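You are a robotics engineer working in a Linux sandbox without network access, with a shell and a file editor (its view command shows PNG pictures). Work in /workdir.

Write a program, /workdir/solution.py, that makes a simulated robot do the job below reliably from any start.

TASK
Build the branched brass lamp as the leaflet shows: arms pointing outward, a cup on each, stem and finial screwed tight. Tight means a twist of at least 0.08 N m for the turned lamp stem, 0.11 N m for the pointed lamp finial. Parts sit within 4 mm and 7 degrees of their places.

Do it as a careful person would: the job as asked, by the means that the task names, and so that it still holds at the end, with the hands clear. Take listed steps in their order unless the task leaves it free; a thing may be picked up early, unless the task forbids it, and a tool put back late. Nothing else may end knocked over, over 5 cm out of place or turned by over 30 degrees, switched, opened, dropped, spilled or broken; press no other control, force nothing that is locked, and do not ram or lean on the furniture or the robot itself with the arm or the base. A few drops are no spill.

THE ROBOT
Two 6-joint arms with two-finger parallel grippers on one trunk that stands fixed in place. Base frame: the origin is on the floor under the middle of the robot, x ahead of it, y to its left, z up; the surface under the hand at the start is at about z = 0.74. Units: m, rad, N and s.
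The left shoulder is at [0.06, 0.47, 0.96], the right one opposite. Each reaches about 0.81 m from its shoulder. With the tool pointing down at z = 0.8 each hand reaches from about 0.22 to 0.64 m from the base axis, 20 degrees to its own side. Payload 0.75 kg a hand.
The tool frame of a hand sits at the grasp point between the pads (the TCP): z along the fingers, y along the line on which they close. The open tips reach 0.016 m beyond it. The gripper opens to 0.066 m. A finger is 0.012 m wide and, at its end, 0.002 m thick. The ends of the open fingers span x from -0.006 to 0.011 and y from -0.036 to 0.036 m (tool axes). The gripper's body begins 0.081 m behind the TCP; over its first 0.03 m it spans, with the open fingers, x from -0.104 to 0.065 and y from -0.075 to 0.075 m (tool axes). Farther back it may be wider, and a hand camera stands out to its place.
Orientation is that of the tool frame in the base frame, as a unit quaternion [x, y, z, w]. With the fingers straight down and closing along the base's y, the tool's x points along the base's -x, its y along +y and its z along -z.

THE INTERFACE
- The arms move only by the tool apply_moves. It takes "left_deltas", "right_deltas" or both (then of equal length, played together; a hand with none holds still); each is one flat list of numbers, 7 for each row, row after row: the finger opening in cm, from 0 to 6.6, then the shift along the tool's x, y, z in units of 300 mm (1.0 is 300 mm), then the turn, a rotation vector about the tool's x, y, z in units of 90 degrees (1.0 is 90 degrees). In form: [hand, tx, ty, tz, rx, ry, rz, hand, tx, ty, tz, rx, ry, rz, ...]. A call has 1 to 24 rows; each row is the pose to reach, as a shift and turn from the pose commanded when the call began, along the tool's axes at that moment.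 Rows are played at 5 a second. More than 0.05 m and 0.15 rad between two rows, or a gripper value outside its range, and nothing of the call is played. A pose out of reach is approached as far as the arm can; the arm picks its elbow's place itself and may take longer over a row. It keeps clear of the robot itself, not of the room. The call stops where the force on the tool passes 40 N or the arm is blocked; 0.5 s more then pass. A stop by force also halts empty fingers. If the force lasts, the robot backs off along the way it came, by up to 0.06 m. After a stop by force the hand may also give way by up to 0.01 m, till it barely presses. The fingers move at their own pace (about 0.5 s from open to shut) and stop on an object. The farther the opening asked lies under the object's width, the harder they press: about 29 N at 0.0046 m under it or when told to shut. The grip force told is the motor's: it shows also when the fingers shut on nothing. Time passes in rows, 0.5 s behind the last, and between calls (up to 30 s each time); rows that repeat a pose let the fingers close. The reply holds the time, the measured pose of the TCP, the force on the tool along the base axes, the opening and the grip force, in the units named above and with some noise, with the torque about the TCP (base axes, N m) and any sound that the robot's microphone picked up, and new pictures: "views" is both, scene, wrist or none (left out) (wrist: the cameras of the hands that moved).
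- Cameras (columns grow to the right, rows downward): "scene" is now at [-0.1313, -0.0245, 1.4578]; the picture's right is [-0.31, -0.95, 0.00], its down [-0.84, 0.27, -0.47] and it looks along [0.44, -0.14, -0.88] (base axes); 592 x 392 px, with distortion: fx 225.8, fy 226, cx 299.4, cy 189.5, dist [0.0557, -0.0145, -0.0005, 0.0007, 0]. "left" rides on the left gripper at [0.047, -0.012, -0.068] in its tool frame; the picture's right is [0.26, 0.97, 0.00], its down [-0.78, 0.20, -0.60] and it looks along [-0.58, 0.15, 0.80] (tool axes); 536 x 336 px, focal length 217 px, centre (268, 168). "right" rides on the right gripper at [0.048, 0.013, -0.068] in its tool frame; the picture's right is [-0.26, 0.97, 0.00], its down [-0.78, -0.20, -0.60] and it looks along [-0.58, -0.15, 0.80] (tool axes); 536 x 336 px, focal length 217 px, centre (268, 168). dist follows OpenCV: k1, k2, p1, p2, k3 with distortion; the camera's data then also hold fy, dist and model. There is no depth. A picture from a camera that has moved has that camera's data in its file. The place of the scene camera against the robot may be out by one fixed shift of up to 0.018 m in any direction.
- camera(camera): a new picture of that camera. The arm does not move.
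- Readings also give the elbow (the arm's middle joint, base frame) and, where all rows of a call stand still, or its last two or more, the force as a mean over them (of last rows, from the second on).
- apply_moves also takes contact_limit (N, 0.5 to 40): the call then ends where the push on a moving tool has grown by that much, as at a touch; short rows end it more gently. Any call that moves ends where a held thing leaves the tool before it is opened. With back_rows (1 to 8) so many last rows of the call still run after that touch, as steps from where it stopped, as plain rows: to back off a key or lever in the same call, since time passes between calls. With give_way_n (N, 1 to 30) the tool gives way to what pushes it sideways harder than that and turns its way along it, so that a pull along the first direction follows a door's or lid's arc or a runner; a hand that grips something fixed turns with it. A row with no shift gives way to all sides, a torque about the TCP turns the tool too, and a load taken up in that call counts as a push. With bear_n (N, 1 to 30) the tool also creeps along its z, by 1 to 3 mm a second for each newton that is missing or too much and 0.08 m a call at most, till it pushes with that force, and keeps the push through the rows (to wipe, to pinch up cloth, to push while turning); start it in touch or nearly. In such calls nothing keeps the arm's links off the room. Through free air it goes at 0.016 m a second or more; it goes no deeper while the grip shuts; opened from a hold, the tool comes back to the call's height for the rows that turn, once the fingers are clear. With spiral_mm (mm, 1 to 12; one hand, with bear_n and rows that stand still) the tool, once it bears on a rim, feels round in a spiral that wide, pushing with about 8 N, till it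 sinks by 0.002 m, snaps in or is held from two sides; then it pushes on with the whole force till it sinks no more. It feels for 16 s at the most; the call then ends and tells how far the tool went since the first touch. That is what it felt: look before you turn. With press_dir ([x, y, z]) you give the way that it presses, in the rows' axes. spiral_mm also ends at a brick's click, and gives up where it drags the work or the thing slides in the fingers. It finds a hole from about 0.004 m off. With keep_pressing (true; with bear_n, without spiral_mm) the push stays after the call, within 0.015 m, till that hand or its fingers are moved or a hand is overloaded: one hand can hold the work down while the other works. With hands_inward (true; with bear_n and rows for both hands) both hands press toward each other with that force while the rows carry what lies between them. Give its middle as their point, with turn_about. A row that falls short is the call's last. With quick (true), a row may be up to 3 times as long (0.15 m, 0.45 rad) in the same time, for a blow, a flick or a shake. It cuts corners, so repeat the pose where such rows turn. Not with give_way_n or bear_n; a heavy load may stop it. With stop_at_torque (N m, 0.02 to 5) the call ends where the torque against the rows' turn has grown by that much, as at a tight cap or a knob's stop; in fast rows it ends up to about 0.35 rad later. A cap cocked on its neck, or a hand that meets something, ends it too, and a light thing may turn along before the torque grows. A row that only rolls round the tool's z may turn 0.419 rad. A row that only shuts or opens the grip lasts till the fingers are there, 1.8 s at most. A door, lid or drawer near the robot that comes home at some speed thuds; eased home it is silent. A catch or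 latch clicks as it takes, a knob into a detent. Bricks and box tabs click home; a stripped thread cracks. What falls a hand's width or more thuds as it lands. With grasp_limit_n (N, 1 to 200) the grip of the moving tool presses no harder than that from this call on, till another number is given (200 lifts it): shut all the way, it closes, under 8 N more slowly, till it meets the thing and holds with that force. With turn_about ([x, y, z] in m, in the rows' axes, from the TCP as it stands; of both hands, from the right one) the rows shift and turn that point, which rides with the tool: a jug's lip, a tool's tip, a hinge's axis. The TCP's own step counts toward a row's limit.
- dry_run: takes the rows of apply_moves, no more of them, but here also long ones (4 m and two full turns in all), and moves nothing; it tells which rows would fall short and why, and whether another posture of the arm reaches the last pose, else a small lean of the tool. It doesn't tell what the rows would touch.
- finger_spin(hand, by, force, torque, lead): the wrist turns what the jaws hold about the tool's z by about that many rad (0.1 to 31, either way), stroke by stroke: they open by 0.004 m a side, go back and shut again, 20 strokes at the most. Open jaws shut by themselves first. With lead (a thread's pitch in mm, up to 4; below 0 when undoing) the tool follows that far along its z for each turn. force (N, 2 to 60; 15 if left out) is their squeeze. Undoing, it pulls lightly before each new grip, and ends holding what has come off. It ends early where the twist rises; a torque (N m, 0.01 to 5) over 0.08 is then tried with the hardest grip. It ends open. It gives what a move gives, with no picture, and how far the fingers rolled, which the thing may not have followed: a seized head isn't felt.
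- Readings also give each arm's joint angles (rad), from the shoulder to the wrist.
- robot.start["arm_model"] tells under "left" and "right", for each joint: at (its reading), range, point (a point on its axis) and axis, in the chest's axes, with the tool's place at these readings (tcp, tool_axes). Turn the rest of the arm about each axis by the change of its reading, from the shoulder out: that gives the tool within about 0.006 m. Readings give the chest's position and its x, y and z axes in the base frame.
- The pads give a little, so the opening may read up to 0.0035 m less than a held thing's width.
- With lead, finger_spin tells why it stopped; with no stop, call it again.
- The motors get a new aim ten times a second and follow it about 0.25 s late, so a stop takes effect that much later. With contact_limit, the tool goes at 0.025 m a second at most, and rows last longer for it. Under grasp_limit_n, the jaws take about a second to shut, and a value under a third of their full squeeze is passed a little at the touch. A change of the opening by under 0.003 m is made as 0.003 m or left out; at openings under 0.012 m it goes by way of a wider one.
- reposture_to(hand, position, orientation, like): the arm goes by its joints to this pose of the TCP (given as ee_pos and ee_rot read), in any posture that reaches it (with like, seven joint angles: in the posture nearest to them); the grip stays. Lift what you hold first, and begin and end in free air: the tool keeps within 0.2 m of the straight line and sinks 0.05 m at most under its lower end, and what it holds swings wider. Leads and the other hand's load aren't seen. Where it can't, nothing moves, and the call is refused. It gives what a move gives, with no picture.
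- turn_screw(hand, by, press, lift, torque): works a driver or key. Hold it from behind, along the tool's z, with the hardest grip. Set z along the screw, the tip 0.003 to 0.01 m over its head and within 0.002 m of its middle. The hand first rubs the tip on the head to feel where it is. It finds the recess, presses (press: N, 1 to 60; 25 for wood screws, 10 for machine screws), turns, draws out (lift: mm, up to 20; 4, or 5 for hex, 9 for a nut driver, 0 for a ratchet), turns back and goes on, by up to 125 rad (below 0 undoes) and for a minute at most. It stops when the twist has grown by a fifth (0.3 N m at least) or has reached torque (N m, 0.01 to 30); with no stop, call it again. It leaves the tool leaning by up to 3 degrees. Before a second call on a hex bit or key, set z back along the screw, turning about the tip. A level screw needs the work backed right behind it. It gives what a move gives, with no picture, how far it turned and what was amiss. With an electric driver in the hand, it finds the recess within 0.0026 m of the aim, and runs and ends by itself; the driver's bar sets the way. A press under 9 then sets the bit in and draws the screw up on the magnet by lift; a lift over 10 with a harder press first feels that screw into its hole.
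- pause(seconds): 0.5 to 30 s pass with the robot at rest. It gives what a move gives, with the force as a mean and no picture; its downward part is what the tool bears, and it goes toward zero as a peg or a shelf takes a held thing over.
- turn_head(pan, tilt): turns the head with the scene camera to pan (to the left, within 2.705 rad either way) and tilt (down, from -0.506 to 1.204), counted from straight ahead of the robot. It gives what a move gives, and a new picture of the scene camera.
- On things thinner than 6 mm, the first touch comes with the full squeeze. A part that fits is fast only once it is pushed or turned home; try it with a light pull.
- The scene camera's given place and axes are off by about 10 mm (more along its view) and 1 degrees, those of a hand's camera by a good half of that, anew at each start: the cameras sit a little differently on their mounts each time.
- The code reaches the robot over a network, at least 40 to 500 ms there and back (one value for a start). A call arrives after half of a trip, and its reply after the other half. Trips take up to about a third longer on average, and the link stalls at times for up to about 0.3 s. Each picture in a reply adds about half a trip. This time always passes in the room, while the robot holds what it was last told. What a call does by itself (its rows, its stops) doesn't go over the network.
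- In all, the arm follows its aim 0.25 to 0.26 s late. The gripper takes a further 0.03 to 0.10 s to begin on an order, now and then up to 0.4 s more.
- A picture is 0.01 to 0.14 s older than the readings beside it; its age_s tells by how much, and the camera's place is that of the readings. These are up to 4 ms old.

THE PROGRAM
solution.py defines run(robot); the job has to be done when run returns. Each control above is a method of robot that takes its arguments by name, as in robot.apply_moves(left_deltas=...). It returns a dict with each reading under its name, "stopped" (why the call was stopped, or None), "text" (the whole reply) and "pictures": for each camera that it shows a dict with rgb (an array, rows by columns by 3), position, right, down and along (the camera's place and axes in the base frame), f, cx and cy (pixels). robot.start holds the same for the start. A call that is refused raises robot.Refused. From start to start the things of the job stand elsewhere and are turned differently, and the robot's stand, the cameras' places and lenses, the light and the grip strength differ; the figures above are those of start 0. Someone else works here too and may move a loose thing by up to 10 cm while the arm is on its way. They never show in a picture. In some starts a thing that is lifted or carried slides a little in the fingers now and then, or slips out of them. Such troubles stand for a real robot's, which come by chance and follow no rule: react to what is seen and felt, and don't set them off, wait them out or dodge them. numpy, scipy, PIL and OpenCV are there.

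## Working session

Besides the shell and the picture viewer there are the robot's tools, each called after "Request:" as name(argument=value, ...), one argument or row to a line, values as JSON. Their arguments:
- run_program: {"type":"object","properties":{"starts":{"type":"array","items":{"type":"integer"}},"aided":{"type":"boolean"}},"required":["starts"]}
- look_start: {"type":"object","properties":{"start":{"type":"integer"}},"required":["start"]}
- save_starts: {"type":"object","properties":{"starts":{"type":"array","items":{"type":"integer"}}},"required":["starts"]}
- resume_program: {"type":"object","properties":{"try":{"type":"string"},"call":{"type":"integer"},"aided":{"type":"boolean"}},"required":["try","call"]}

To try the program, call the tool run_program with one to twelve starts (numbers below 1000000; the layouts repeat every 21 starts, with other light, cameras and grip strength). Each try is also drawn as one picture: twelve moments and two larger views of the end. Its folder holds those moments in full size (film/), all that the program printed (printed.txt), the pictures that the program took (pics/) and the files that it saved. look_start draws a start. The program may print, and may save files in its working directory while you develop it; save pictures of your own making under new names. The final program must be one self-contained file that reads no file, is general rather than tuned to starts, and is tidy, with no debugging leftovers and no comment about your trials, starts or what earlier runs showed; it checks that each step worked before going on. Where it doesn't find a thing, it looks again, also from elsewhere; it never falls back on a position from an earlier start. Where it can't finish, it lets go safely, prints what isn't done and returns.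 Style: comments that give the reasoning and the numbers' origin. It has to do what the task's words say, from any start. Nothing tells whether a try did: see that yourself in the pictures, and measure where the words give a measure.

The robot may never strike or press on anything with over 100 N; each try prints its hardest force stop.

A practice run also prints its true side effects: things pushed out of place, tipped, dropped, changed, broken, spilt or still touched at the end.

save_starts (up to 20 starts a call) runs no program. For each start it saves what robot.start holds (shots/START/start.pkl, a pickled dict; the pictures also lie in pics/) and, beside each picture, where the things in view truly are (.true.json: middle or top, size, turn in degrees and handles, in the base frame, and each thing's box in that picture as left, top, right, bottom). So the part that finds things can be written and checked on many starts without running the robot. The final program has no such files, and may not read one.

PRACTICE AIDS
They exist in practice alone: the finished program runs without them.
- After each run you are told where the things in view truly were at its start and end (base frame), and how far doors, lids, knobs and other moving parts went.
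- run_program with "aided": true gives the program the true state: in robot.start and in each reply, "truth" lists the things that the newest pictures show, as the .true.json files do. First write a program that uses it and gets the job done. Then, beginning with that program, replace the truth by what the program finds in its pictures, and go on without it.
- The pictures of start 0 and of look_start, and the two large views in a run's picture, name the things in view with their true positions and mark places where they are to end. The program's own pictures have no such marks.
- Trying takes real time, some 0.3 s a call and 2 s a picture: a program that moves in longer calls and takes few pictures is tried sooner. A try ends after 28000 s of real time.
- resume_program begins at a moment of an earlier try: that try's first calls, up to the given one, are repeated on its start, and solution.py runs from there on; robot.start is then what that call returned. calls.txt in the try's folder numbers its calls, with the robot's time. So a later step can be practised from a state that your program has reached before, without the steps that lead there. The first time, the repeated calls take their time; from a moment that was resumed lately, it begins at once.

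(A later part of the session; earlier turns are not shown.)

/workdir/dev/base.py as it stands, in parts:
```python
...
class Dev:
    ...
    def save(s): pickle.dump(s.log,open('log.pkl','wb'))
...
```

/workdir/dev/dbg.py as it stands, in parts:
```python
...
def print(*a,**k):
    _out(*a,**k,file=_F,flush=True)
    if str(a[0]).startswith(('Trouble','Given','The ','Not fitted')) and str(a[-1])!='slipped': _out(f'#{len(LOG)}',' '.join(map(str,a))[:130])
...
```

Request:
run_program(
  starts=[20,51,52,53,54,55,56,57,58,59,60,61],
)

```text
start 20: the program ran to its end; ended at 1363 s after 598 calls; force stops 0; side effects: none; picture: runs/046_start20/film.png
truly, at the start (base frame, m): brass lamp foot middle [0.519, -0.18, 0.783], turned -85.0 degrees; curved lamp arm middle [0.574, 0.125, 0.773], turned 0.0 degrees; small lamp cup middle [0.475, 0.132, 0.76], turned -90.0 degrees; curved lamp arm middle [0.574, 0.07, 0.773], turned 0.0 degrees; small lamp cup middle [0.475, 0.07, 0.76], turned -90.0 degrees; curved lamp arm middle [0.574, 0.015, 0.773], turned 0.0 degrees; small lamp cup middle [0.475, 0.009, 0.76], turned -90.0 degrees; five-spout lamp dish middle [0.496, -0.419, 0.756], turned -80.0 degrees; turned lamp stem middle [0.588, -0.361, 0.795], turned -80.0 degrees; pointed lamp finial middle [0.602, -0.44, 0.772], turned -80.0 degrees; lamp arm tray middle [0.535, 0.07, 0.753], turned -90.0 degrees; lamp stem tray middle [0.538, -0.411, 0.748], turned -80.0 degrees
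truly, at the end (base frame, m): brass lamp foot middle [0.289, 0.008, 0.783], turned -82.0 degrees; curved lamp arm middle [0.267, -0.046, 0.821], turned -112.0 degrees; small lamp cup middle [0.256, -0.072, 0.849], turned -105.0 degrees; curved lamp arm middle [0.254, 0.055, 0.821], turned 128.0 degrees; small lamp cup middle [0.236, 0.078, 0.849], turned -109.0 degrees; curved lamp arm middle [0.347, 0.016, 0.821], turned 8.0 degrees; small lamp cup middle [0.376, 0.02, 0.849], turned -96.0 degrees; five-spout lamp dish middle [0.289, 0.009, 0.894], turned -21.0 degrees; turned lamp stem middle [0.289, 0.008, 0.866], turned -32.0 degrees; pointed lamp finial middle [0.289, 0.008, 0.932], turned -32.0 degrees; lamp stem tray middle [0.535, -0.411, 0.748], turned -79.0 degrees
The stem is tightened with 0.31 N m, the wrist's friction included.
The finial is tightened with 0.26 N m, the wrist's friction included.
The lamp is built.

start 51: the program ran to its end; ended at 1240 s after 523 calls; force stops 0; side effects: none; picture: runs/046_start51/film.png
truly, at the start (base frame, m): brass lamp foot middle [0.504, -0.013, 0.783], turned -110.0 degrees; curved lamp arm middle [0.559, 0.273, 0.773], turned 9.0 degrees; small lamp cup middle [0.459, 0.264, 0.76], turned -81.0 degrees; curved lamp arm middle [0.567, 0.219, 0.773], turned 9.0 degrees; small lamp cup middle [0.469, 0.203, 0.76], turned -81.0 degrees; curved lamp arm middle [0.576, 0.165, 0.773], turned 9.0 degrees; small lamp cup middle [0.479, 0.142, 0.76], turned -81.0 degrees; five-spout lamp dish middle [0.492, -0.255, 0.756], turned -90.0 degrees; turned lamp stem middle [0.592, -0.214, 0.795], turned -90.0 degrees; pointed lamp finial middle [0.592, -0.294, 0.772], turned -90.0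 degrees; lamp arm tray middle [0.529, 0.213, 0.753], turned -81.0 degrees; lamp stem tray middle [0.534, -0.255, 0.748], turned -90.0 degrees
truly, at the end (base frame, m): brass lamp foot middle [0.281, 0.008, 0.783], turned -79.0 degrees; curved lamp arm middle [0.262, -0.047, 0.821], turned -109.0 degrees; small lamp cup middle [0.252, -0.074, 0.849], turned -100.0 degrees; curved lamp arm middle [0.243, 0.053, 0.821], turned 131.0 degrees; small lamp cup middle [0.224, 0.075, 0.849], turned -116.0 degrees; curved lamp arm middle [0.338, 0.019, 0.821], turned 11.0 degrees; small lamp cup middle [0.367, 0.024, 0.849], turned -102.0 degrees; five-spout lamp dish middle [0.282, 0.008, 0.894], turned -56.0 degrees; turned lamp stem middle [0.281, 0.008, 0.866], turned -50.0 degrees; pointed lamp finial middle [0.281, 0.008, 0.932], turned -33.0 degrees; lamp stem tray middle [0.533, -0.256, 0.748], turned -90.0 degrees; lamp arm tray middle [0.528, 0.213, 0.753], turned -80.0 degrees
The stem is tightened with 0.32 N m, the wrist's friction included.
The finial is tightened with 0.36 N m, the wrist's friction included.
The lamp is built.

start 52: the program ran to its end; ended at 1205 s after 542 calls; force stops 0; side effects: none; picture: runs/046_start52/film.png
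truly, at the start (base frame, m): brass lamp foot middle [0.498, -0.126, 0.783], turned -120.0 degrees; curved lamp arm middle [0.572, 0.164, 0.773], turned -4.0 degrees; small lamp cup middle [0.473, 0.178, 0.76], turned -94.0 degrees; curved lamp arm middle [0.568, 0.109, 0.773], turned -4.0 degrees; small lamp cup middle [0.469, 0.116, 0.76], turned -94.0 degrees; curved lamp arm middle [0.565, 0.055, 0.773], turned -4.0 degrees; small lamp cup middle [0.465, 0.055, 0.76], turned -94.0 degrees; five-spout lamp dish middle [0.494, -0.365, 0.756], turned -95.0 degrees; turned lamp stem middle [0.597, -0.333, 0.795], turned -95.0 degrees; pointed lamp finial middle [0.59, -0.413, 0.772], turned -95.0 degrees; lamp arm tray middle [0.529, 0.112, 0.753], turned -94.0 degrees; lamp stem tray middle [0.536, -0.368, 0.748], turned -95.0 degrees
truly, at the end (base frame, m): brass lamp foot middle [0.285, 0.009, 0.783], turned -65.0 degrees; curved lamp arm middle [0.279, -0.049, 0.821], turned -95.0 degrees; small lamp cup middle [0.276, -0.078, 0.849], turned -94.0 degrees; curved lamp arm middle [0.237, 0.043, 0.821], turned 145.0 degrees; small lamp cup middle [0.213, 0.06, 0.849], turned -120.0 degrees; small lamp cup middle [0.364, 0.046, 0.849], turned -93.0 degrees; five-spout lamp dish middle [0.284, 0.009, 0.894], turned -46.0 degrees; turned lamp stem middle [0.285, 0.009, 0.866], turned -51.0 degrees; pointed lamp finial middle [0.285, 0.009, 0.932], turned -51.0 degrees; lamp stem tray middle [0.532, -0.37, 0.748], turned -95.0 degrees; lamp arm tray middle [0.524, 0.126, 0.753], turned -94.0 degrees
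The stem is tightened with 0.38 N m, the wrist's friction included.
The finial is tightened with 0.35 N m, the wrist's friction included.
The lamp is built.

start 53: the program ran to its end; ended at 1226 s after 570 calls; force stops 0; side effects: none; picture: runs/046_start53/film.png
truly, at the start (base frame, m): brass lamp foot middle [0.511, -0.047, 0.783], turned -74.0 degrees; curved lamp arm middle [0.576, 0.227, 0.773], turned -3.0 degrees; small lamp cup middle [0.477, 0.238, 0.76], turned -93.0 degrees; curved lamp arm middle [0.574, 0.172, 0.773], turned -3.0 degrees; small lamp cup middle [0.474, 0.176, 0.76], turned -93.0 degrees; curved lamp arm middle [0.571, 0.117, 0.773], turned -3.0 degrees; small lamp cup middle [0.472, 0.115, 0.76], turned -93.0 degrees; five-spout lamp dish middle [0.498, -0.296, 0.756], turned -97.0 degrees; turned lamp stem middle [0.603, -0.269, 0.795], turned -97.0 degrees; pointed lamp finial middle [0.593, -0.348, 0.772], turned -97.0 degrees; lamp arm tray middle [0.534, 0.173, 0.753], turned -93.0 degrees; lamp stem tray middle [0.54, -0.302, 0.748], turned -97.0 degrees
truly, at the end (base frame, m): brass lamp foot middle [0.296, 0.011, 0.783], turned -81.0 degrees; curved lamp arm middle [0.275, -0.043, 0.821], turned -111.0 degrees; small lamp cup middle [0.265, -0.07, 0.849], turned -142.0 degrees; curved lamp arm middle [0.26, 0.057, 0.821], turned 129.0 degrees; small lamp cup middle [0.242, 0.08, 0.849], turned -117.0 degrees; curved lamp arm middle [0.354, 0.02, 0.821], turned 9.0 degrees; small lamp cup middle [0.383, 0.025, 0.849], turned -104.0 degrees; five-spout lamp dish middle [0.297, 0.011, 0.894], turned -41.0 degrees; turned lamp stem middle [0.296, 0.011, 0.866], turned -59.0 degrees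; pointed lamp finial middle [0.296, 0.011, 0.932], turned -61.0 degrees; lamp stem tray middle [0.538, -0.302, 0.748], turned -97.0 degrees; lamp arm tray middle [0.532, 0.186, 0.753], turned -92.0 degrees
The stem is tightened with 0.26 N m, the wrist's friction included.
The finial is tightened with 0.25 N m, the wrist's friction included.
The lamp is built.

start 54: the program ran to its end; ended at 1241 s after 519 calls; force stops 0; side effects: none; picture: runs/046_start54/film.png
truly, at the start (base frame, m): brass lamp foot middle [0.507, -0.033, 0.783], turned -82.0 degrees; curved lamp arm middle [0.562, 0.286, 0.773], turned 8.0 degrees; small lamp cup middle [0.463, 0.279, 0.76], turned -82.0 degrees; curved lamp arm middle [0.57, 0.232, 0.773], turned 8.0 degrees; small lamp cup middle [0.471, 0.218, 0.76], turned -82.0 degrees; curved lamp arm middle [0.577, 0.177, 0.773], turned 8.0 degrees; small lamp cup middle [0.48, 0.157, 0.76], turned -82.0 degrees; five-spout lamp dish middle [0.493, -0.22, 0.756], turned -91.0 degrees; turned lamp stem middle [0.594, -0.182, 0.795], turned -91.0 degrees; pointed lamp finial middle [0.593, -0.262, 0.772], turned -91.0 degrees; lamp arm tray middle [0.531, 0.226, 0.753], turned -82.0 degrees
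truly, at the end (base frame, m): brass lamp foot middle [0.285, 0.015, 0.783], turned -82.0 degrees; curved lamp arm middle [0.263, -0.039, 0.821], turned -112.0 degrees; small lamp cup middle [0.252, -0.066, 0.849], turned -123.0 degrees; curved lamp arm middle [0.249, 0.061, 0.821], turned 128.0 degrees; small lamp cup middle [0.231, 0.084, 0.849], turned -111.0 degrees; curved lamp arm middle [0.343, 0.024, 0.821], turned 8.0 degrees; small lamp cup middle [0.372, 0.028, 0.849], turned -102.0 degrees; five-spout lamp dish middle [0.285, 0.016, 0.894], turned -49.0 degrees; turned lamp stem middle [0.285, 0.015, 0.866], turned -58.0 degrees; pointed lamp finial middle [0.285, 0.015, 0.932], turned -55.0 degrees; lamp arm tray middle [0.53, 0.227, 0.753], turned -82.0 degrees; lamp stem tray middle [0.532, -0.222, 0.748], turned -91.0 degrees
The stem is tightened with 0.45 N m, the wrist's friction included.
Trouble: the left arm was stopped: stopped in row 6 (left hand): the held thing left the tool; the commanded pose is now the measured one
The finial is tightened with 0.32 N m, the wrist's friction included.
The lamp is built.

start 55: the program ran to its end; ended at 1446 s after 584 calls; force stops 0; side effects: none; picture: runs/046_start55/film.png
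truly, at the start (base frame, m): brass lamp foot middle [0.531, -0.155, 0.783], turned -82.0 degrees; curved lamp arm middle [0.581, 0.1, 0.773], turned -7.0 degrees; small lamp cup middle [0.484, 0.119, 0.76], turned -97.0 degrees; curved lamp arm middle [0.574, 0.046, 0.773], turned -7.0 degrees; small lamp cup middle [0.476, 0.058, 0.76], turned -97.0 degrees; curved lamp arm middle [0.567, -0.009, 0.773], turned -7.0 degrees; small lamp cup middle [0.468, -0.003, 0.76], turned -97.0 degrees; five-spout lamp dish middle [0.493, -0.407, 0.756], turned -90.0 degrees; turned lamp stem middle [0.593, -0.367, 0.795], turned -90.0 degrees; pointed lamp finial middle [0.593, -0.447, 0.772], turned -90.0 degrees; lamp stem tray middle [0.535, -0.407, 0.748], turned -90.0 degrees; rosewood cloth box middle [0.567, 0.665, 0.768], turned -90.0 degrees; lamp arm tray middle [0.535, 0.051, 0.753], turned -97.0 degrees; branched lamp leaflet middle [0.797, -0.191, 0.873], turned -95.0 degrees
truly, at the end (base frame, m): brass lamp foot middle [0.287, 0.013, 0.783], turned -81.0 degrees; curved lamp arm middle [0.267, -0.042, 0.821], turned -111.0 degrees; small lamp cup middle [0.256, -0.069, 0.849], turned -150.0 degrees; curved lamp arm middle [0.25, 0.058, 0.821], turned 129.0 degrees; small lamp cup middle [0.232, 0.08, 0.849], turned -118.0 degrees; small lamp cup middle [0.374, 0.027, 0.849], turned -100.0 degrees; five-spout lamp dish middle [0.288, 0.013, 0.894], turned -45.0 degrees; turned lamp stem middle [0.287, 0.013, 0.866], turned -45.0 degrees; pointed lamp finial middle [0.287, 0.013, 0.932], turned -41.0 degrees; lamp stem tray middle [0.534, -0.407, 0.748], turned -90.0 degrees
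The stem is tightened with 0.35 N m, the wrist's friction included.
The finial is tightened with 0.32 N m, the wrist's friction included.
The lamp is built.

start 56: the program ran to its end; ended at 1283 s after 507 calls; force stops 0; side effects: none; picture: runs/046_start56/film.png
truly, at the start (base frame, m): brass lamp foot middle [0.525, -0.007, 0.783], turned -85.0 degrees; curved lamp arm middle [0.568, 0.276, 0.773], turned 3.0 degrees; small lamp cup middle [0.468, 0.276, 0.76], turned -87.0 degrees; curved lamp arm middle [0.571, 0.221, 0.773], turned 3.0 degrees; small lamp cup middle [0.472, 0.215, 0.76], turned -87.0 degrees; curved lamp arm middle [0.574, 0.166, 0.773], turned 3.0 degrees; small lamp cup middle [0.475, 0.153, 0.76], turned -87.0 degrees; five-spout lamp dish middle [0.499, -0.238, 0.756], turned -96.0 degrees; turned lamp stem middle [0.602, -0.208, 0.795], turned -96.0 degrees; pointed lamp finial middle [0.594, -0.288, 0.772], turned -96.0 degrees; lamp arm tray middle [0.532, 0.218, 0.753], turned -87.0 degrees
truly, at the end (base frame, m): brass lamp foot middle [0.298, 0.011, 0.783], turned -84.0 degrees; curved lamp arm middle [0.274, -0.042, 0.821], turned -114.0 degrees; small lamp cup middle [0.262, -0.069, 0.849], turned -120.0 degrees; curved lamp arm middle [0.263, 0.058, 0.821], turned 126.0 degrees; small lamp cup middle [0.246, 0.082, 0.849], turned -112.0 degrees; curved lamp arm middle [0.356, 0.017, 0.821], turned 6.0 degrees; small lamp cup middle [0.386, 0.02, 0.849], turned -103.0 degrees; five-spout lamp dish middle [0.299, 0.011, 0.894], turned -57.0 degrees; turned lamp stem middle [0.298, 0.011, 0.866], turned -73.0 degrees; pointed lamp finial middle [0.298, 0.011, 0.932], turned -54.0 degrees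; lamp stem tray middle [0.54, -0.242, 0.748], turned -96.0 degrees; lamp arm tray middle [0.533, 0.218, 0.753], turned -87.0 degrees
The stem is tightened with 0.32 N m, the wrist's friction included.
The finial is tightened with 0.33 N m, the wrist's friction included.
The lamp is built.

start 57: the program ran to its end; ended at 1223 s after 517 calls; force stops 0; side effects: none; picture: runs/046_start57/film.png
truly, at the start (base frame, m): brass lamp foot middle [0.5, -0.031, 0.783], turned -70.0 degrees; curved lamp arm middle [0.574, 0.275, 0.773], turned 0.0 degrees; small lamp cup middle [0.475, 0.282, 0.76], turned -90.0 degrees; curved lamp arm middle [0.574, 0.22, 0.773], turned 0.0 degrees; small lamp cup middle [0.475, 0.22, 0.76], turned -90.0 degrees; curved lamp arm middle [0.574, 0.165, 0.773], turned 0.0 degrees; small lamp cup middle [0.475, 0.158, 0.76], turned -90.0 degrees; five-spout lamp dish middle [0.499, -0.251, 0.756], turned -84.0 degrees; turned lamp stem middle [0.595, -0.201, 0.795], turned -84.0 degrees; pointed lamp finial middle [0.603, -0.281, 0.772], turned -84.0 degrees; lamp arm tray middle [0.535, 0.22, 0.753], turned -90.0 degrees; lamp stem tray middle [0.541, -0.247, 0.748], turned -84.0 degrees
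truly, at the end (base frame, m): brass lamp foot middle [0.291, 0.011, 0.783], turned -80.0 degrees; curved lamp arm middle [0.271, -0.043, 0.821], turned -110.0 degrees; small lamp cup middle [0.261, -0.071, 0.849], turned -109.0 degrees; curved lamp arm middle [0.253, 0.056, 0.821], turned 130.0 degrees; small lamp cup middle [0.234, 0.079, 0.849], turned -123.0 degrees; curved lamp arm middle [0.348, 0.021, 0.821], turned 10.0 degrees; small lamp cup middle [0.377, 0.027, 0.849], turned -97.0 degrees; five-spout lamp dish middle [0.291, 0.012, 0.894], turned -49.0 degrees; turned lamp stem middle [0.291, 0.011, 0.866], turned -50.0 degrees; pointed lamp finial middle [0.291, 0.011, 0.932], turned -24.0 degrees; lamp stem tray middle [0.538, -0.249, 0.748], turned -84.0 degrees; lamp arm tray middle [0.533, 0.22, 0.753], turned -90.0 degrees
The stem is tightened with 0.29 N m, the wrist's friction included.
The finial is tightened with 0.20 N m, the wrist's friction included.
The lamp is built.

start 58: the program ran to its end; ended at 1107 s after 527 calls; force stops 0; side effects: none; picture: runs/046_start58/film.png
truly, at the start (base frame, m): brass lamp foot middle [0.455, -0.148, 0.783], turned -88.0 degrees; curved lamp arm middle [0.519, 0.098, 0.773], turned 2.0 degrees; small lamp cup middle [0.42, 0.101, 0.76], turned -88.0 degrees; curved lamp arm middle [0.521, 0.043, 0.773], turned 2.0 degrees; small lamp cup middle [0.422, 0.039, 0.76], turned -88.0 degrees; curved lamp arm middle [0.523, -0.012, 0.773], turned 2.0 degrees; small lamp cup middle [0.424, -0.022, 0.76], turned -88.0 degrees; five-spout lamp dish middle [0.454, -0.372, 0.756], turned -96.0 degrees; turned lamp stem middle [0.558, -0.343, 0.795], turned -96.0 degrees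; pointed lamp finial middle [0.549, -0.423, 0.772], turned -96.0 degrees; lamp arm tray middle [0.482, 0.041, 0.753], turned -88.0 degrees; lamp stem tray middle [0.496, -0.377, 0.748], turned -96.0 degrees; branched lamp leaflet middle [0.756, -0.183, 0.873], turned -83.0 degrees
truly, at the end (base frame, m): brass lamp foot middle [0.288, 0.009, 0.783], turned -82.0 degrees; curved lamp arm middle [0.266, -0.045, 0.821], turned -112.0 degrees; small lamp cup middle [0.254, -0.073, 0.849], turned -117.0 degrees; curved lamp arm middle [0.252, 0.055, 0.821], turned 128.0 degrees; small lamp cup middle [0.234, 0.078, 0.849], turned -108.0 degrees; curved lamp arm middle [0.346, 0.017, 0.821], turned 8.0 degrees; small lamp cup middle [0.375, 0.021, 0.849], turned -62.0 degrees; five-spout lamp dish middle [0.288, 0.009, 0.894], turned -39.0 degrees; turned lamp stem middle [0.288, 0.009, 0.866], turned -54.0 degrees; pointed lamp finial middle [0.288, 0.009, 0.932], turned -39.0 degrees; lamp stem tray middle [0.493, -0.378, 0.748], turned -96.0 degrees; rosewood cloth box middle [0.517, 0.665, 0.768], turned -90.0 degrees
The stem is tightened with 0.29 N m, the wrist's friction included.
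The finial is tightened with 0.40 N m, the wrist's friction included.
The lamp is built.

start 59: the program ran to its end; ended at 1180 s after 512 calls; force stops 0; side effects: none; picture: runs/046_start59/film.png
truly, at the start (base frame, m): brass lamp foot middle [0.462, -0.018, 0.783], turned -100.0 degrees; curved lamp arm middle [0.524, 0.275, 0.773], turned 0.0 degrees; small lamp cup middle [0.425, 0.282, 0.76], turned -90.0 degrees; curved lamp arm middle [0.524, 0.22, 0.773], turned 0.0 degrees; small lamp cup middle [0.425, 0.22, 0.76], turned -90.0 degrees; curved lamp arm middle [0.524, 0.165, 0.773], turned 0.0 degrees; small lamp cup middle [0.425, 0.158, 0.76], turned -90.0 degrees; five-spout lamp dish middle [0.444, -0.268, 0.756], turned -90.0 degrees; turned lamp stem middle [0.543, -0.227, 0.795], turned -90.0 degrees; pointed lamp finial middle [0.544, -0.307, 0.772], turned -90.0 degrees; lamp stem tray middle [0.486, -0.268, 0.748], turned -90.0 degrees; lamp arm tray middle [0.485, 0.22, 0.753], turned -90.0 degrees; branched lamp leaflet middle [0.718, 0.004, 0.873], turned -89.0 degrees
truly, at the end (base frame, m): brass lamp foot middle [0.296, 0.013, 0.783], turned -93.0 degrees; curved lamp arm middle [0.264, -0.035, 0.821], turned -123.0 degrees; small lamp cup middle [0.248, -0.06, 0.849], turned -118.0 degrees; curved lamp arm middle [0.27, 0.066, 0.821], turned 117.0 degrees; small lamp cup middle [0.257, 0.092, 0.849], turned -115.0 degrees; curved lamp arm middle [0.355, 0.01, 0.821], turned -3.0 degrees; small lamp cup middle [0.384, 0.008, 0.849], turned -110.0 degrees; five-spout lamp dish middle [0.296, 0.014, 0.894], turned -48.0 degrees; turned lamp stem middle [0.296, 0.013, 0.866], turned -45.0 degrees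; pointed lamp finial middle [0.296, 0.013, 0.932], turned -45.0 degrees; lamp stem tray middle [0.482, -0.269, 0.748], turned -90.0 degrees; lamp arm tray middle [0.485, 0.22, 0.753], turned -90.0 degrees
The stem is tightened with 0.34 N m, the wrist's friction included.
The finial is tightened with 0.35 N m, the wrist's friction included.
The lamp is built.

start 60: the program ran to its end; ended at 1384 s after 574 calls; force stops 0; side effects: none; picture: runs/046_start60/film.png
truly, at the start (base frame, m): brass lamp foot middle [0.505, -0.17, 0.783], turned -69.0 degrees; curved lamp arm middle [0.568, 0.125, 0.773], turned 6.0 degrees; small lamp cup middle [0.468, 0.121, 0.76], turned -84.0 degrees; curved lamp arm middle [0.574, 0.071, 0.773], turned 6.0 degrees; small lamp cup middle [0.475, 0.059, 0.76], turned -84.0 degrees; curved lamp arm middle [0.58, 0.016, 0.773], turned 6.0 degrees; small lamp cup middle [0.482, -0.002, 0.76], turned -84.0 degrees; five-spout lamp dish middle [0.502, -0.385, 0.756], turned -85.0 degrees; turned lamp stem middle [0.598, -0.337, 0.795], turned -85.0 degrees; pointed lamp finial middle [0.605, -0.417, 0.772], turned -85.0 degrees; lamp arm tray middle [0.535, 0.066, 0.753], turned -84.0 degrees; lamp stem tray middle [0.543, -0.382, 0.748], turned -85.0 degrees
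truly, at the end (base frame, m): brass lamp foot middle [0.282, 0.004, 0.783], turned -80.0 degrees; curved lamp arm middle [0.263, -0.051, 0.821], turned -110.0 degrees; small lamp cup middle [0.253, -0.078, 0.849], turned -116.0 degrees; curved lamp arm middle [0.244, 0.049, 0.821], turned 130.0 degrees; small lamp cup middle [0.226, 0.071, 0.849], turned -121.0 degrees; small lamp cup middle [0.368, 0.021, 0.849], turned -103.0 degrees; five-spout lamp dish middle [0.282, 0.005, 0.894], turned -31.0 degrees; turned lamp stem middle [0.282, 0.004, 0.866], turned -37.0 degrees; pointed lamp finial middle [0.282, 0.004, 0.932], turned -35.0 degrees; lamp stem tray middle [0.541, -0.382, 0.748], turned -85.0 degrees
The stem is tightened with 0.39 N m, the wrist's friction included.
The finial is tightened with 0.36 N m, the wrist's friction included.
The lamp is built.

start 61: the program ran to its end; ended at 1143 s after 518 calls; force stops 0; side effects: none; picture: runs/046_start61/film.png
truly, at the start (base frame, m): brass lamp foot middle [0.447, -0.146, 0.783], turned -108.0 degrees; curved lamp arm middle [0.524, 0.125, 0.773], turned 0.0 degrees; small lamp cup middle [0.425, 0.132, 0.76], turned -90.0 degrees; curved lamp arm middle [0.524, 0.07, 0.773], turned 0.0 degrees; small lamp cup middle [0.425, 0.07, 0.76], turned -90.0 degrees; curved lamp arm middle [0.524, 0.015, 0.773], turned 0.0 degrees; small lamp cup middle [0.425, 0.008, 0.76], turned -90.0 degrees; five-spout lamp dish middle [0.451, -0.389, 0.756], turned -81.0 degrees; turned lamp stem middle [0.544, -0.334, 0.795], turned -81.0 degrees; pointed lamp finial middle [0.556, -0.413, 0.772], turned -81.0 degrees; lamp arm tray middle [0.485, 0.07, 0.753], turned -90.0 degrees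; lamp stem tray middle [0.493, -0.383, 0.748], turned -81.0 degrees; branched lamp leaflet middle [0.752, -0.175, 0.873], turned -87.0 degrees
truly, at the end (base frame, m): brass lamp foot middle [0.291, 0.014, 0.783], turned -95.0 degrees; curved lamp arm middle [0.257, -0.034, 0.821], turned -125.0 degrees; small lamp cup middle [0.241, -0.058, 0.849], turned -126.0 degrees; curved lamp arm middle [0.266, 0.067, 0.821], turned 115.0 degrees; small lamp cup middle [0.253, 0.094, 0.849], turned -101.0 degrees; curved lamp arm middle [0.349, 0.01, 0.821], turned -5.0 degrees; small lamp cup middle [0.378, 0.007, 0.849], turned -94.0 degrees; five-spout lamp dish middle [0.291, 0.015, 0.894], turned -28.0 degrees; turned lamp stem middle [0.291, 0.014, 0.866], turned -32.0 degrees; pointed lamp finial middle [0.291, 0.014, 0.932], turned -30.0 degrees; lamp stem tray middle [0.489, -0.383, 0.748], turned -82.0 degrees; rosewood cloth box middle [0.517, 0.665, 0.768], turned -90.0 degrees; lamp arm tray middle [0.496, 0.086, 0.753], turned -90.0 degrees
The stem is tightened with 0.41 N m, the wrist's friction included.
The finial is tightened with 0.37 N m, the wrist's friction included.
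The lamp is built.
```

```bash
cd /workdir; cmp solution.py dev/final_a.py && echo same; wc -l solution.py; ls -d runs/046*; ls runs/046_start54* ; cat runs/046_start54*/printed.txt
```

```text
same
2025 solution.py
runs/046_start20
runs/046_start51
runs/046_start52
runs/046_start53
runs/046_start54
runs/046_start55
runs/046_start56
runs/046_start57
runs/046_start58
runs/046_start59
runs/046_start60
runs/046_start61
calls.txt
film
film.png
pics
printed.txt
solution.py
The stem is tightened with 0.45 N m, the wrist's friction included.
Trouble: the left arm was stopped: stopped in row 6 (left hand): the held thing left the tool; the commanded pose is now the measured one
The finial is tightened with 0.32 N m, the wrist's friction included.
The lamp is built.
```

View /workdir/runs/046_start54/film.png

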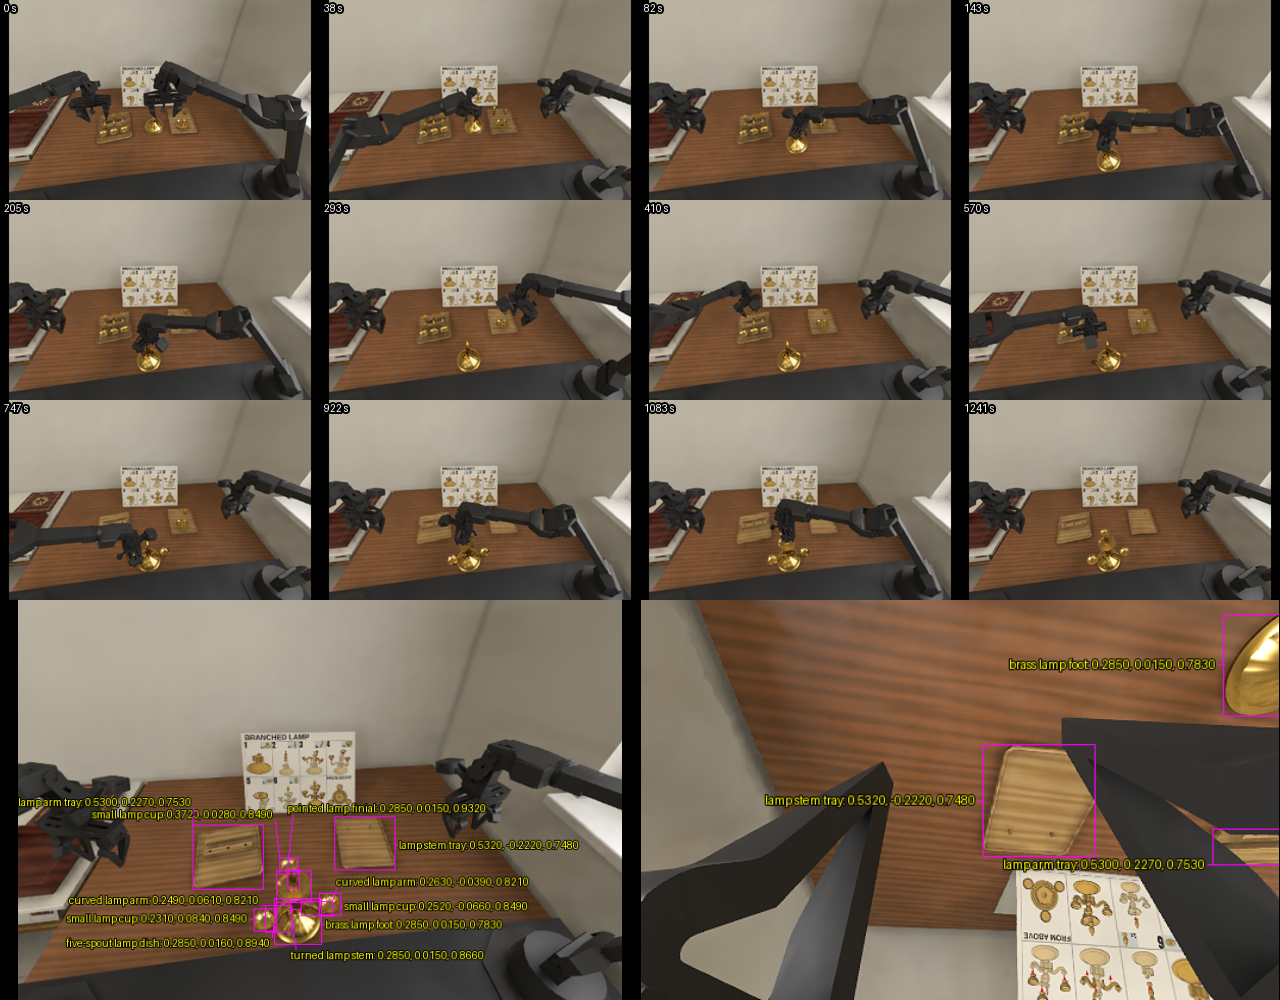

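View /workdir/runs/046_start20/film.png

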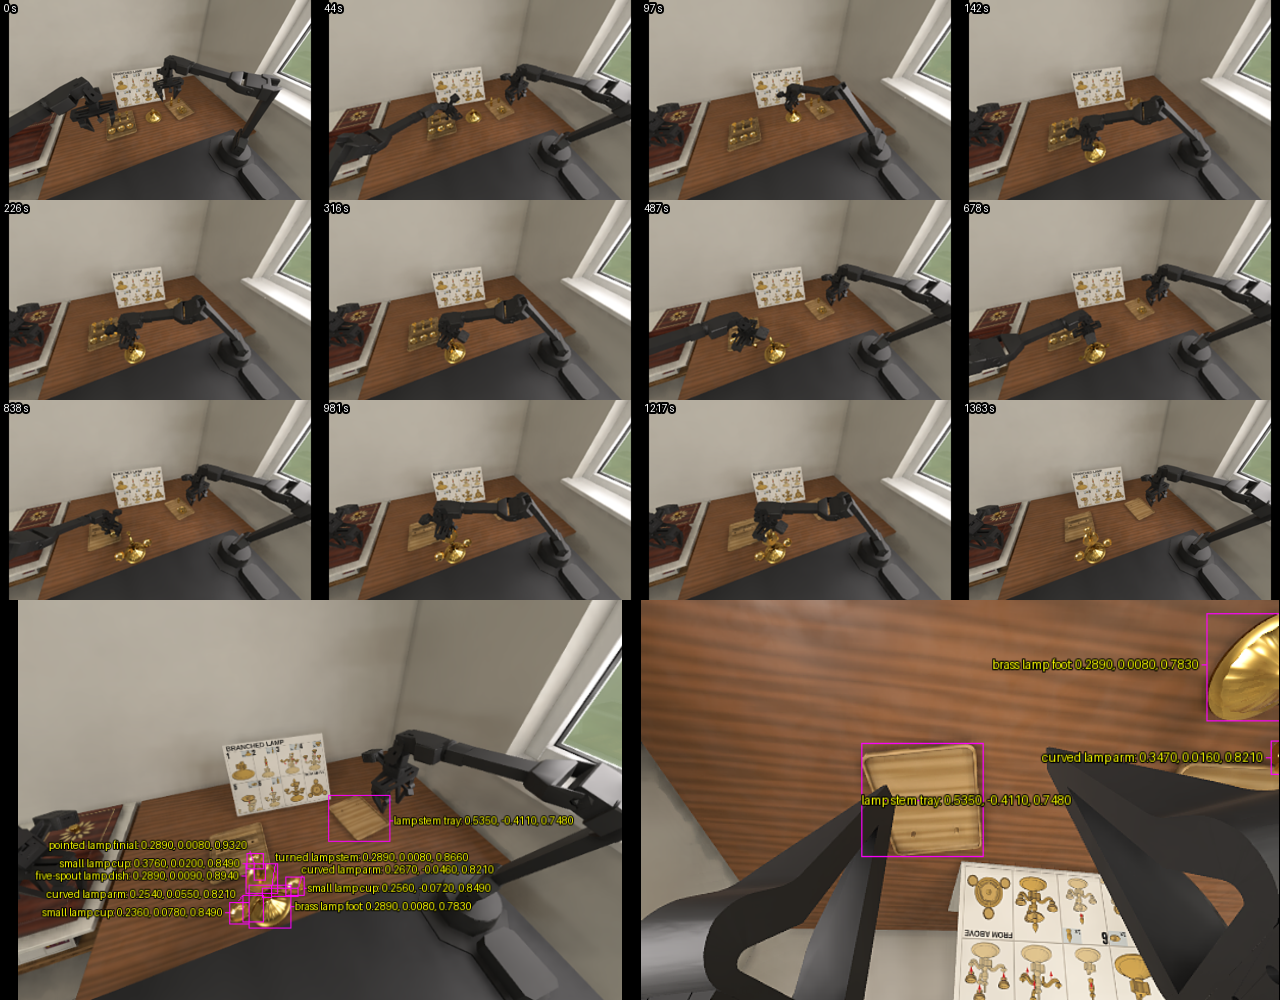

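```bash
cd /workdir; for d in runs/046_start*; do echo "== $d"; cat $d/printed.txt; cmp $d/solution.py solution.py; done; grep -n -i -B8 -A8 "left the tool" runs/046_start54/calls.txt | cut -c1-260; grep -il "thud" runs/046_start*/calls.txt
```

```text
== runs/046_start20
The stem is tightened with 0.31 N m, the wrist's friction included.
The finial is tightened with 0.26 N m, the wrist's friction included.
The lamp is built.
== runs/046_start51
The stem is tightened with 0.32 N m, the wrist's friction included.
The finial is tightened with 0.36 N m, the wrist's friction included.
The lamp is built.
== runs/046_start52
The stem is tightened with 0.38 N m, the wrist's friction included.
The finial is tightened with 0.35 N m, the wrist's friction included.
The lamp is built.
== runs/046_start53
The stem is tightened with 0.26 N m, the wrist's friction included.
The finial is tightened with 0.25 N m, the wrist's friction included.
The lamp is built.
== runs/046_start54
The stem is tightened with 0.45 N m, the wrist's friction included.
Trouble: the left arm was stopped: stopped in row 6 (left hand): the held thing left the tool; the commanded pose is now the measured one
The finial is tightened with 0.32 N m, the wrist's friction included.
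The lamp is built.
== runs/046_start55
The stem is tightened with 0.35 N m, the wrist's friction included.
The finial is tightened with 0.32 N m, the wrist's friction included.
The lamp is built.
== runs/046_start56
The stem is tightened with 0.32 N m, the wrist's friction included.
The finial is tightened with 0.33 N m, the wrist's friction included.
The lamp is built.
== runs/046_start57
The stem is tightened with 0.29 N m, the wrist's friction included.
The finial is tightened with 0.20 N m, the wrist's friction included.
The lamp is built.
== runs/046_start58
The stem is tightened with 0.29 N m, the wrist's friction included.
The finial is tightened with 0.40 N m, the wrist's friction included.
The lamp is built.
== runs/046_start59
The stem is tightened with 0.34 N m, the wrist's friction included.
The finial is tightened with 0.35 N m, the wrist's friction included.
The lamp is built.
== runs/046_start60
The stem is tightened with 0.39 N m, the wrist's friction included.
The finial is tightened with 0.36 N m, the wrist's friction included.
The lamp is built.
== runs/046_start61
The stem is tightened with 0.41 N m, the wrist's friction included.
The finial is tightened with 0.37 N m, the wrist's friction included.
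The lamp is built.
```

```bash
cd /workdir/runs/046_start54; head -3 calls.txt | cut -c1-250; wc -l calls.txt; grep -n -i "stop\|held\|left the" calls.txt | cut -c1-200 | head -30; ls pics | wc -l; ls pics | grep png | tr '\n' ' '
```

```text
1 1.9 s apply_moves
2 5.1 s apply_moves
3 6.1 s apply_moves
519 calls.txt
376
000_left.png 000_right.png 000_scene.png 004_right.png 006_right.png 009_right.png 012_right.png 014_right.png 017_right.png 020_left.png 023_left.png 026_left.png 028_left.png 031_left.png 033_left.png 038_right.png 044_right.png 058_right.png 061_right.png 065_right.png 069_right.png 072_right.png 074_right.png 078_right.png 081_right.png 083_right.png 085_right.png 088_right.png 090_right.png 093_right.png 095_right.png 099_right.png 106_right.png 113_right.png 115_right.png 121_right.png 124_right.png 130_right.png 132_right.png 138_right.png 141_right.png 149_right.png 156_left.png 161_left.png 164_left.png 169_left.png 171_left.png 176_left.png 179_left.png 182_left.png 184_left.png 186_left.png 188_left.png 190_left.png 192_left.png 195_left.png 197_left.png 200_left.png 205_left.png 208_left.png 211_left.png 215_left.png 217_left.png 220_left.png 222_left.png 225_left.png 227_left.png 229_left.png 231_left.png 233_left.png 235_left.png 237_left.png 241_left.png 244_left.png 248_left.png 256_left.png 258_left.png 260_left.png 263_left.png 265_left.png 268_left.png 270_left.png 273_left.png 276_left.png 278_left.png 282_left.png 284_left.png 286_left.png 288_left.png 290_left.png 293_left.png 295_left.png 297_left.png 299_left.png 301_left.png 303_left.png 306_left.png 310_left.png 314_left.png 317_left.png 320_left.png 322_left.png 326_left.png 328_left.png 330_left.png 332_left.png 334_left.png 336_left.png 338_left.png 341_left.png 344_left.png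 349_left.png 352_left.png 354_left.png 356_left.png 360_left.png 362_left.png 364_left.png 366_left.png 368_left.png 370_left.png 373_left.png 375_left.png 379_left.png 382_left.png 384_left.png 386_left.png 390_left.png 392_left.png 394_left.png 396_left.png 398_left.png 401_left.png 404_left.png 407_right.png 411_right.png 414_right.png 416_right.png 418_right.png 423_right.png 425_right.png 427_right.png 429_right.png 431_right.png 433_right.png 435_right.png 437_right.png 439_right.png 441_right.png 443_right.png 445_right.png 448_right.png 450_right.png 452_right.png 456_right.png 458_right.png 462_right.png 465_right.png 468_right.png 470_right.png 474_right.png 476_right.png 478_right.png 480_right.png 482_right.png 484_right.png 487_right.png 491_right.png 497_right.png 499_right.png 504_right.png 506_right.png 511_right.png 517_right.png 520_right.png 525_right.png 527_right.png 532_right.png 537_right.png 542_right.png 544_right.png 549_right.png 551_right.png 556_right.png 560_right.png 570_right.png 574_right.png 576_right.png 
```

```bash
cd /workdir/runs/046_start54; python3 -c "
import glob,os
from PIL import Image, ImageDraw
fs=[f for f in sorted(glob.glob('pics/*_left.png')) if int(os.path.basename(f)[:3])>=156]
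W,H=178,112; n=10
im=Image.new('RGB',(W*n,H*((len(fs)+n-1)//n)))
d=ImageDraw.Draw(im)
for i,f in enumerate(fs):
    im.paste(Image.open(f).convert('RGB').resize((W,H)),(i%n*W,i//n*H)); d.text((i%n*W+2,i//n*H+2),os.path.basename(f)[:3],fill=(0,255,255))
im.save('/tmp/m54.png'); print(im.size)
"
```

```text
(1780, 1120)
```

View /tmp/m54.png

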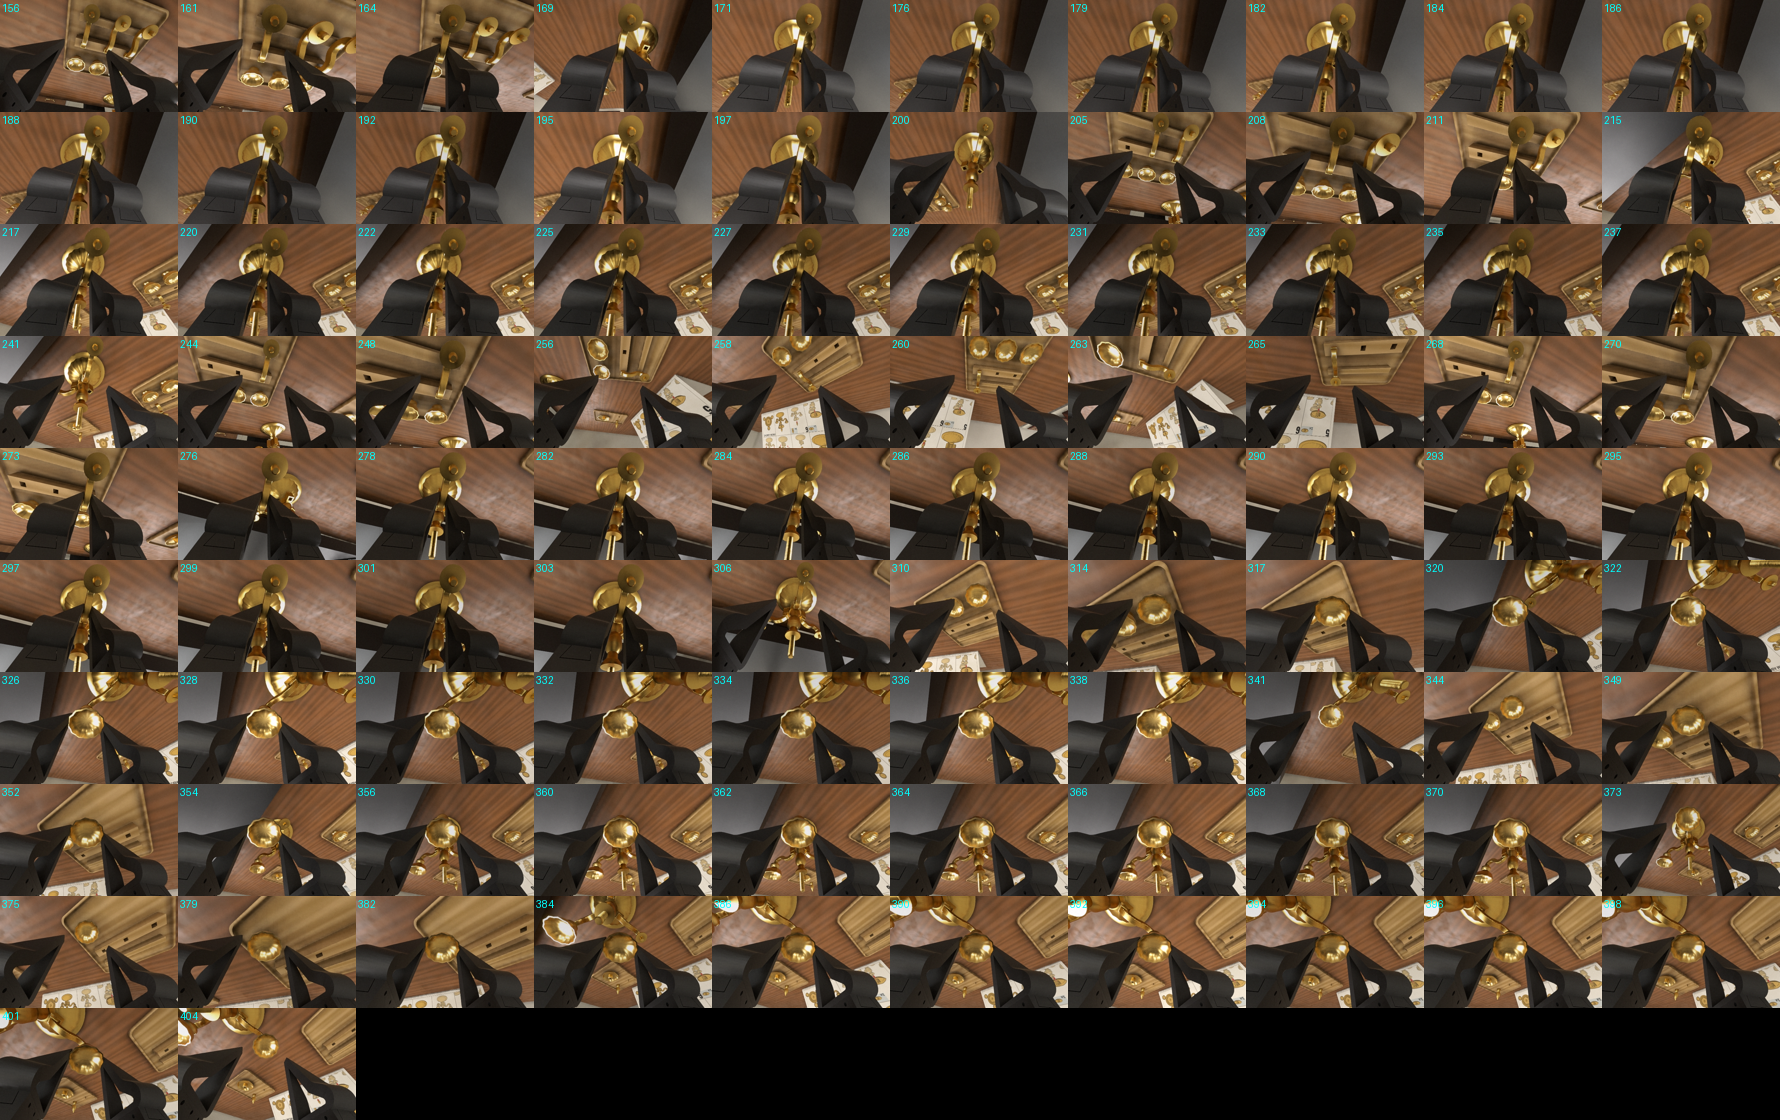

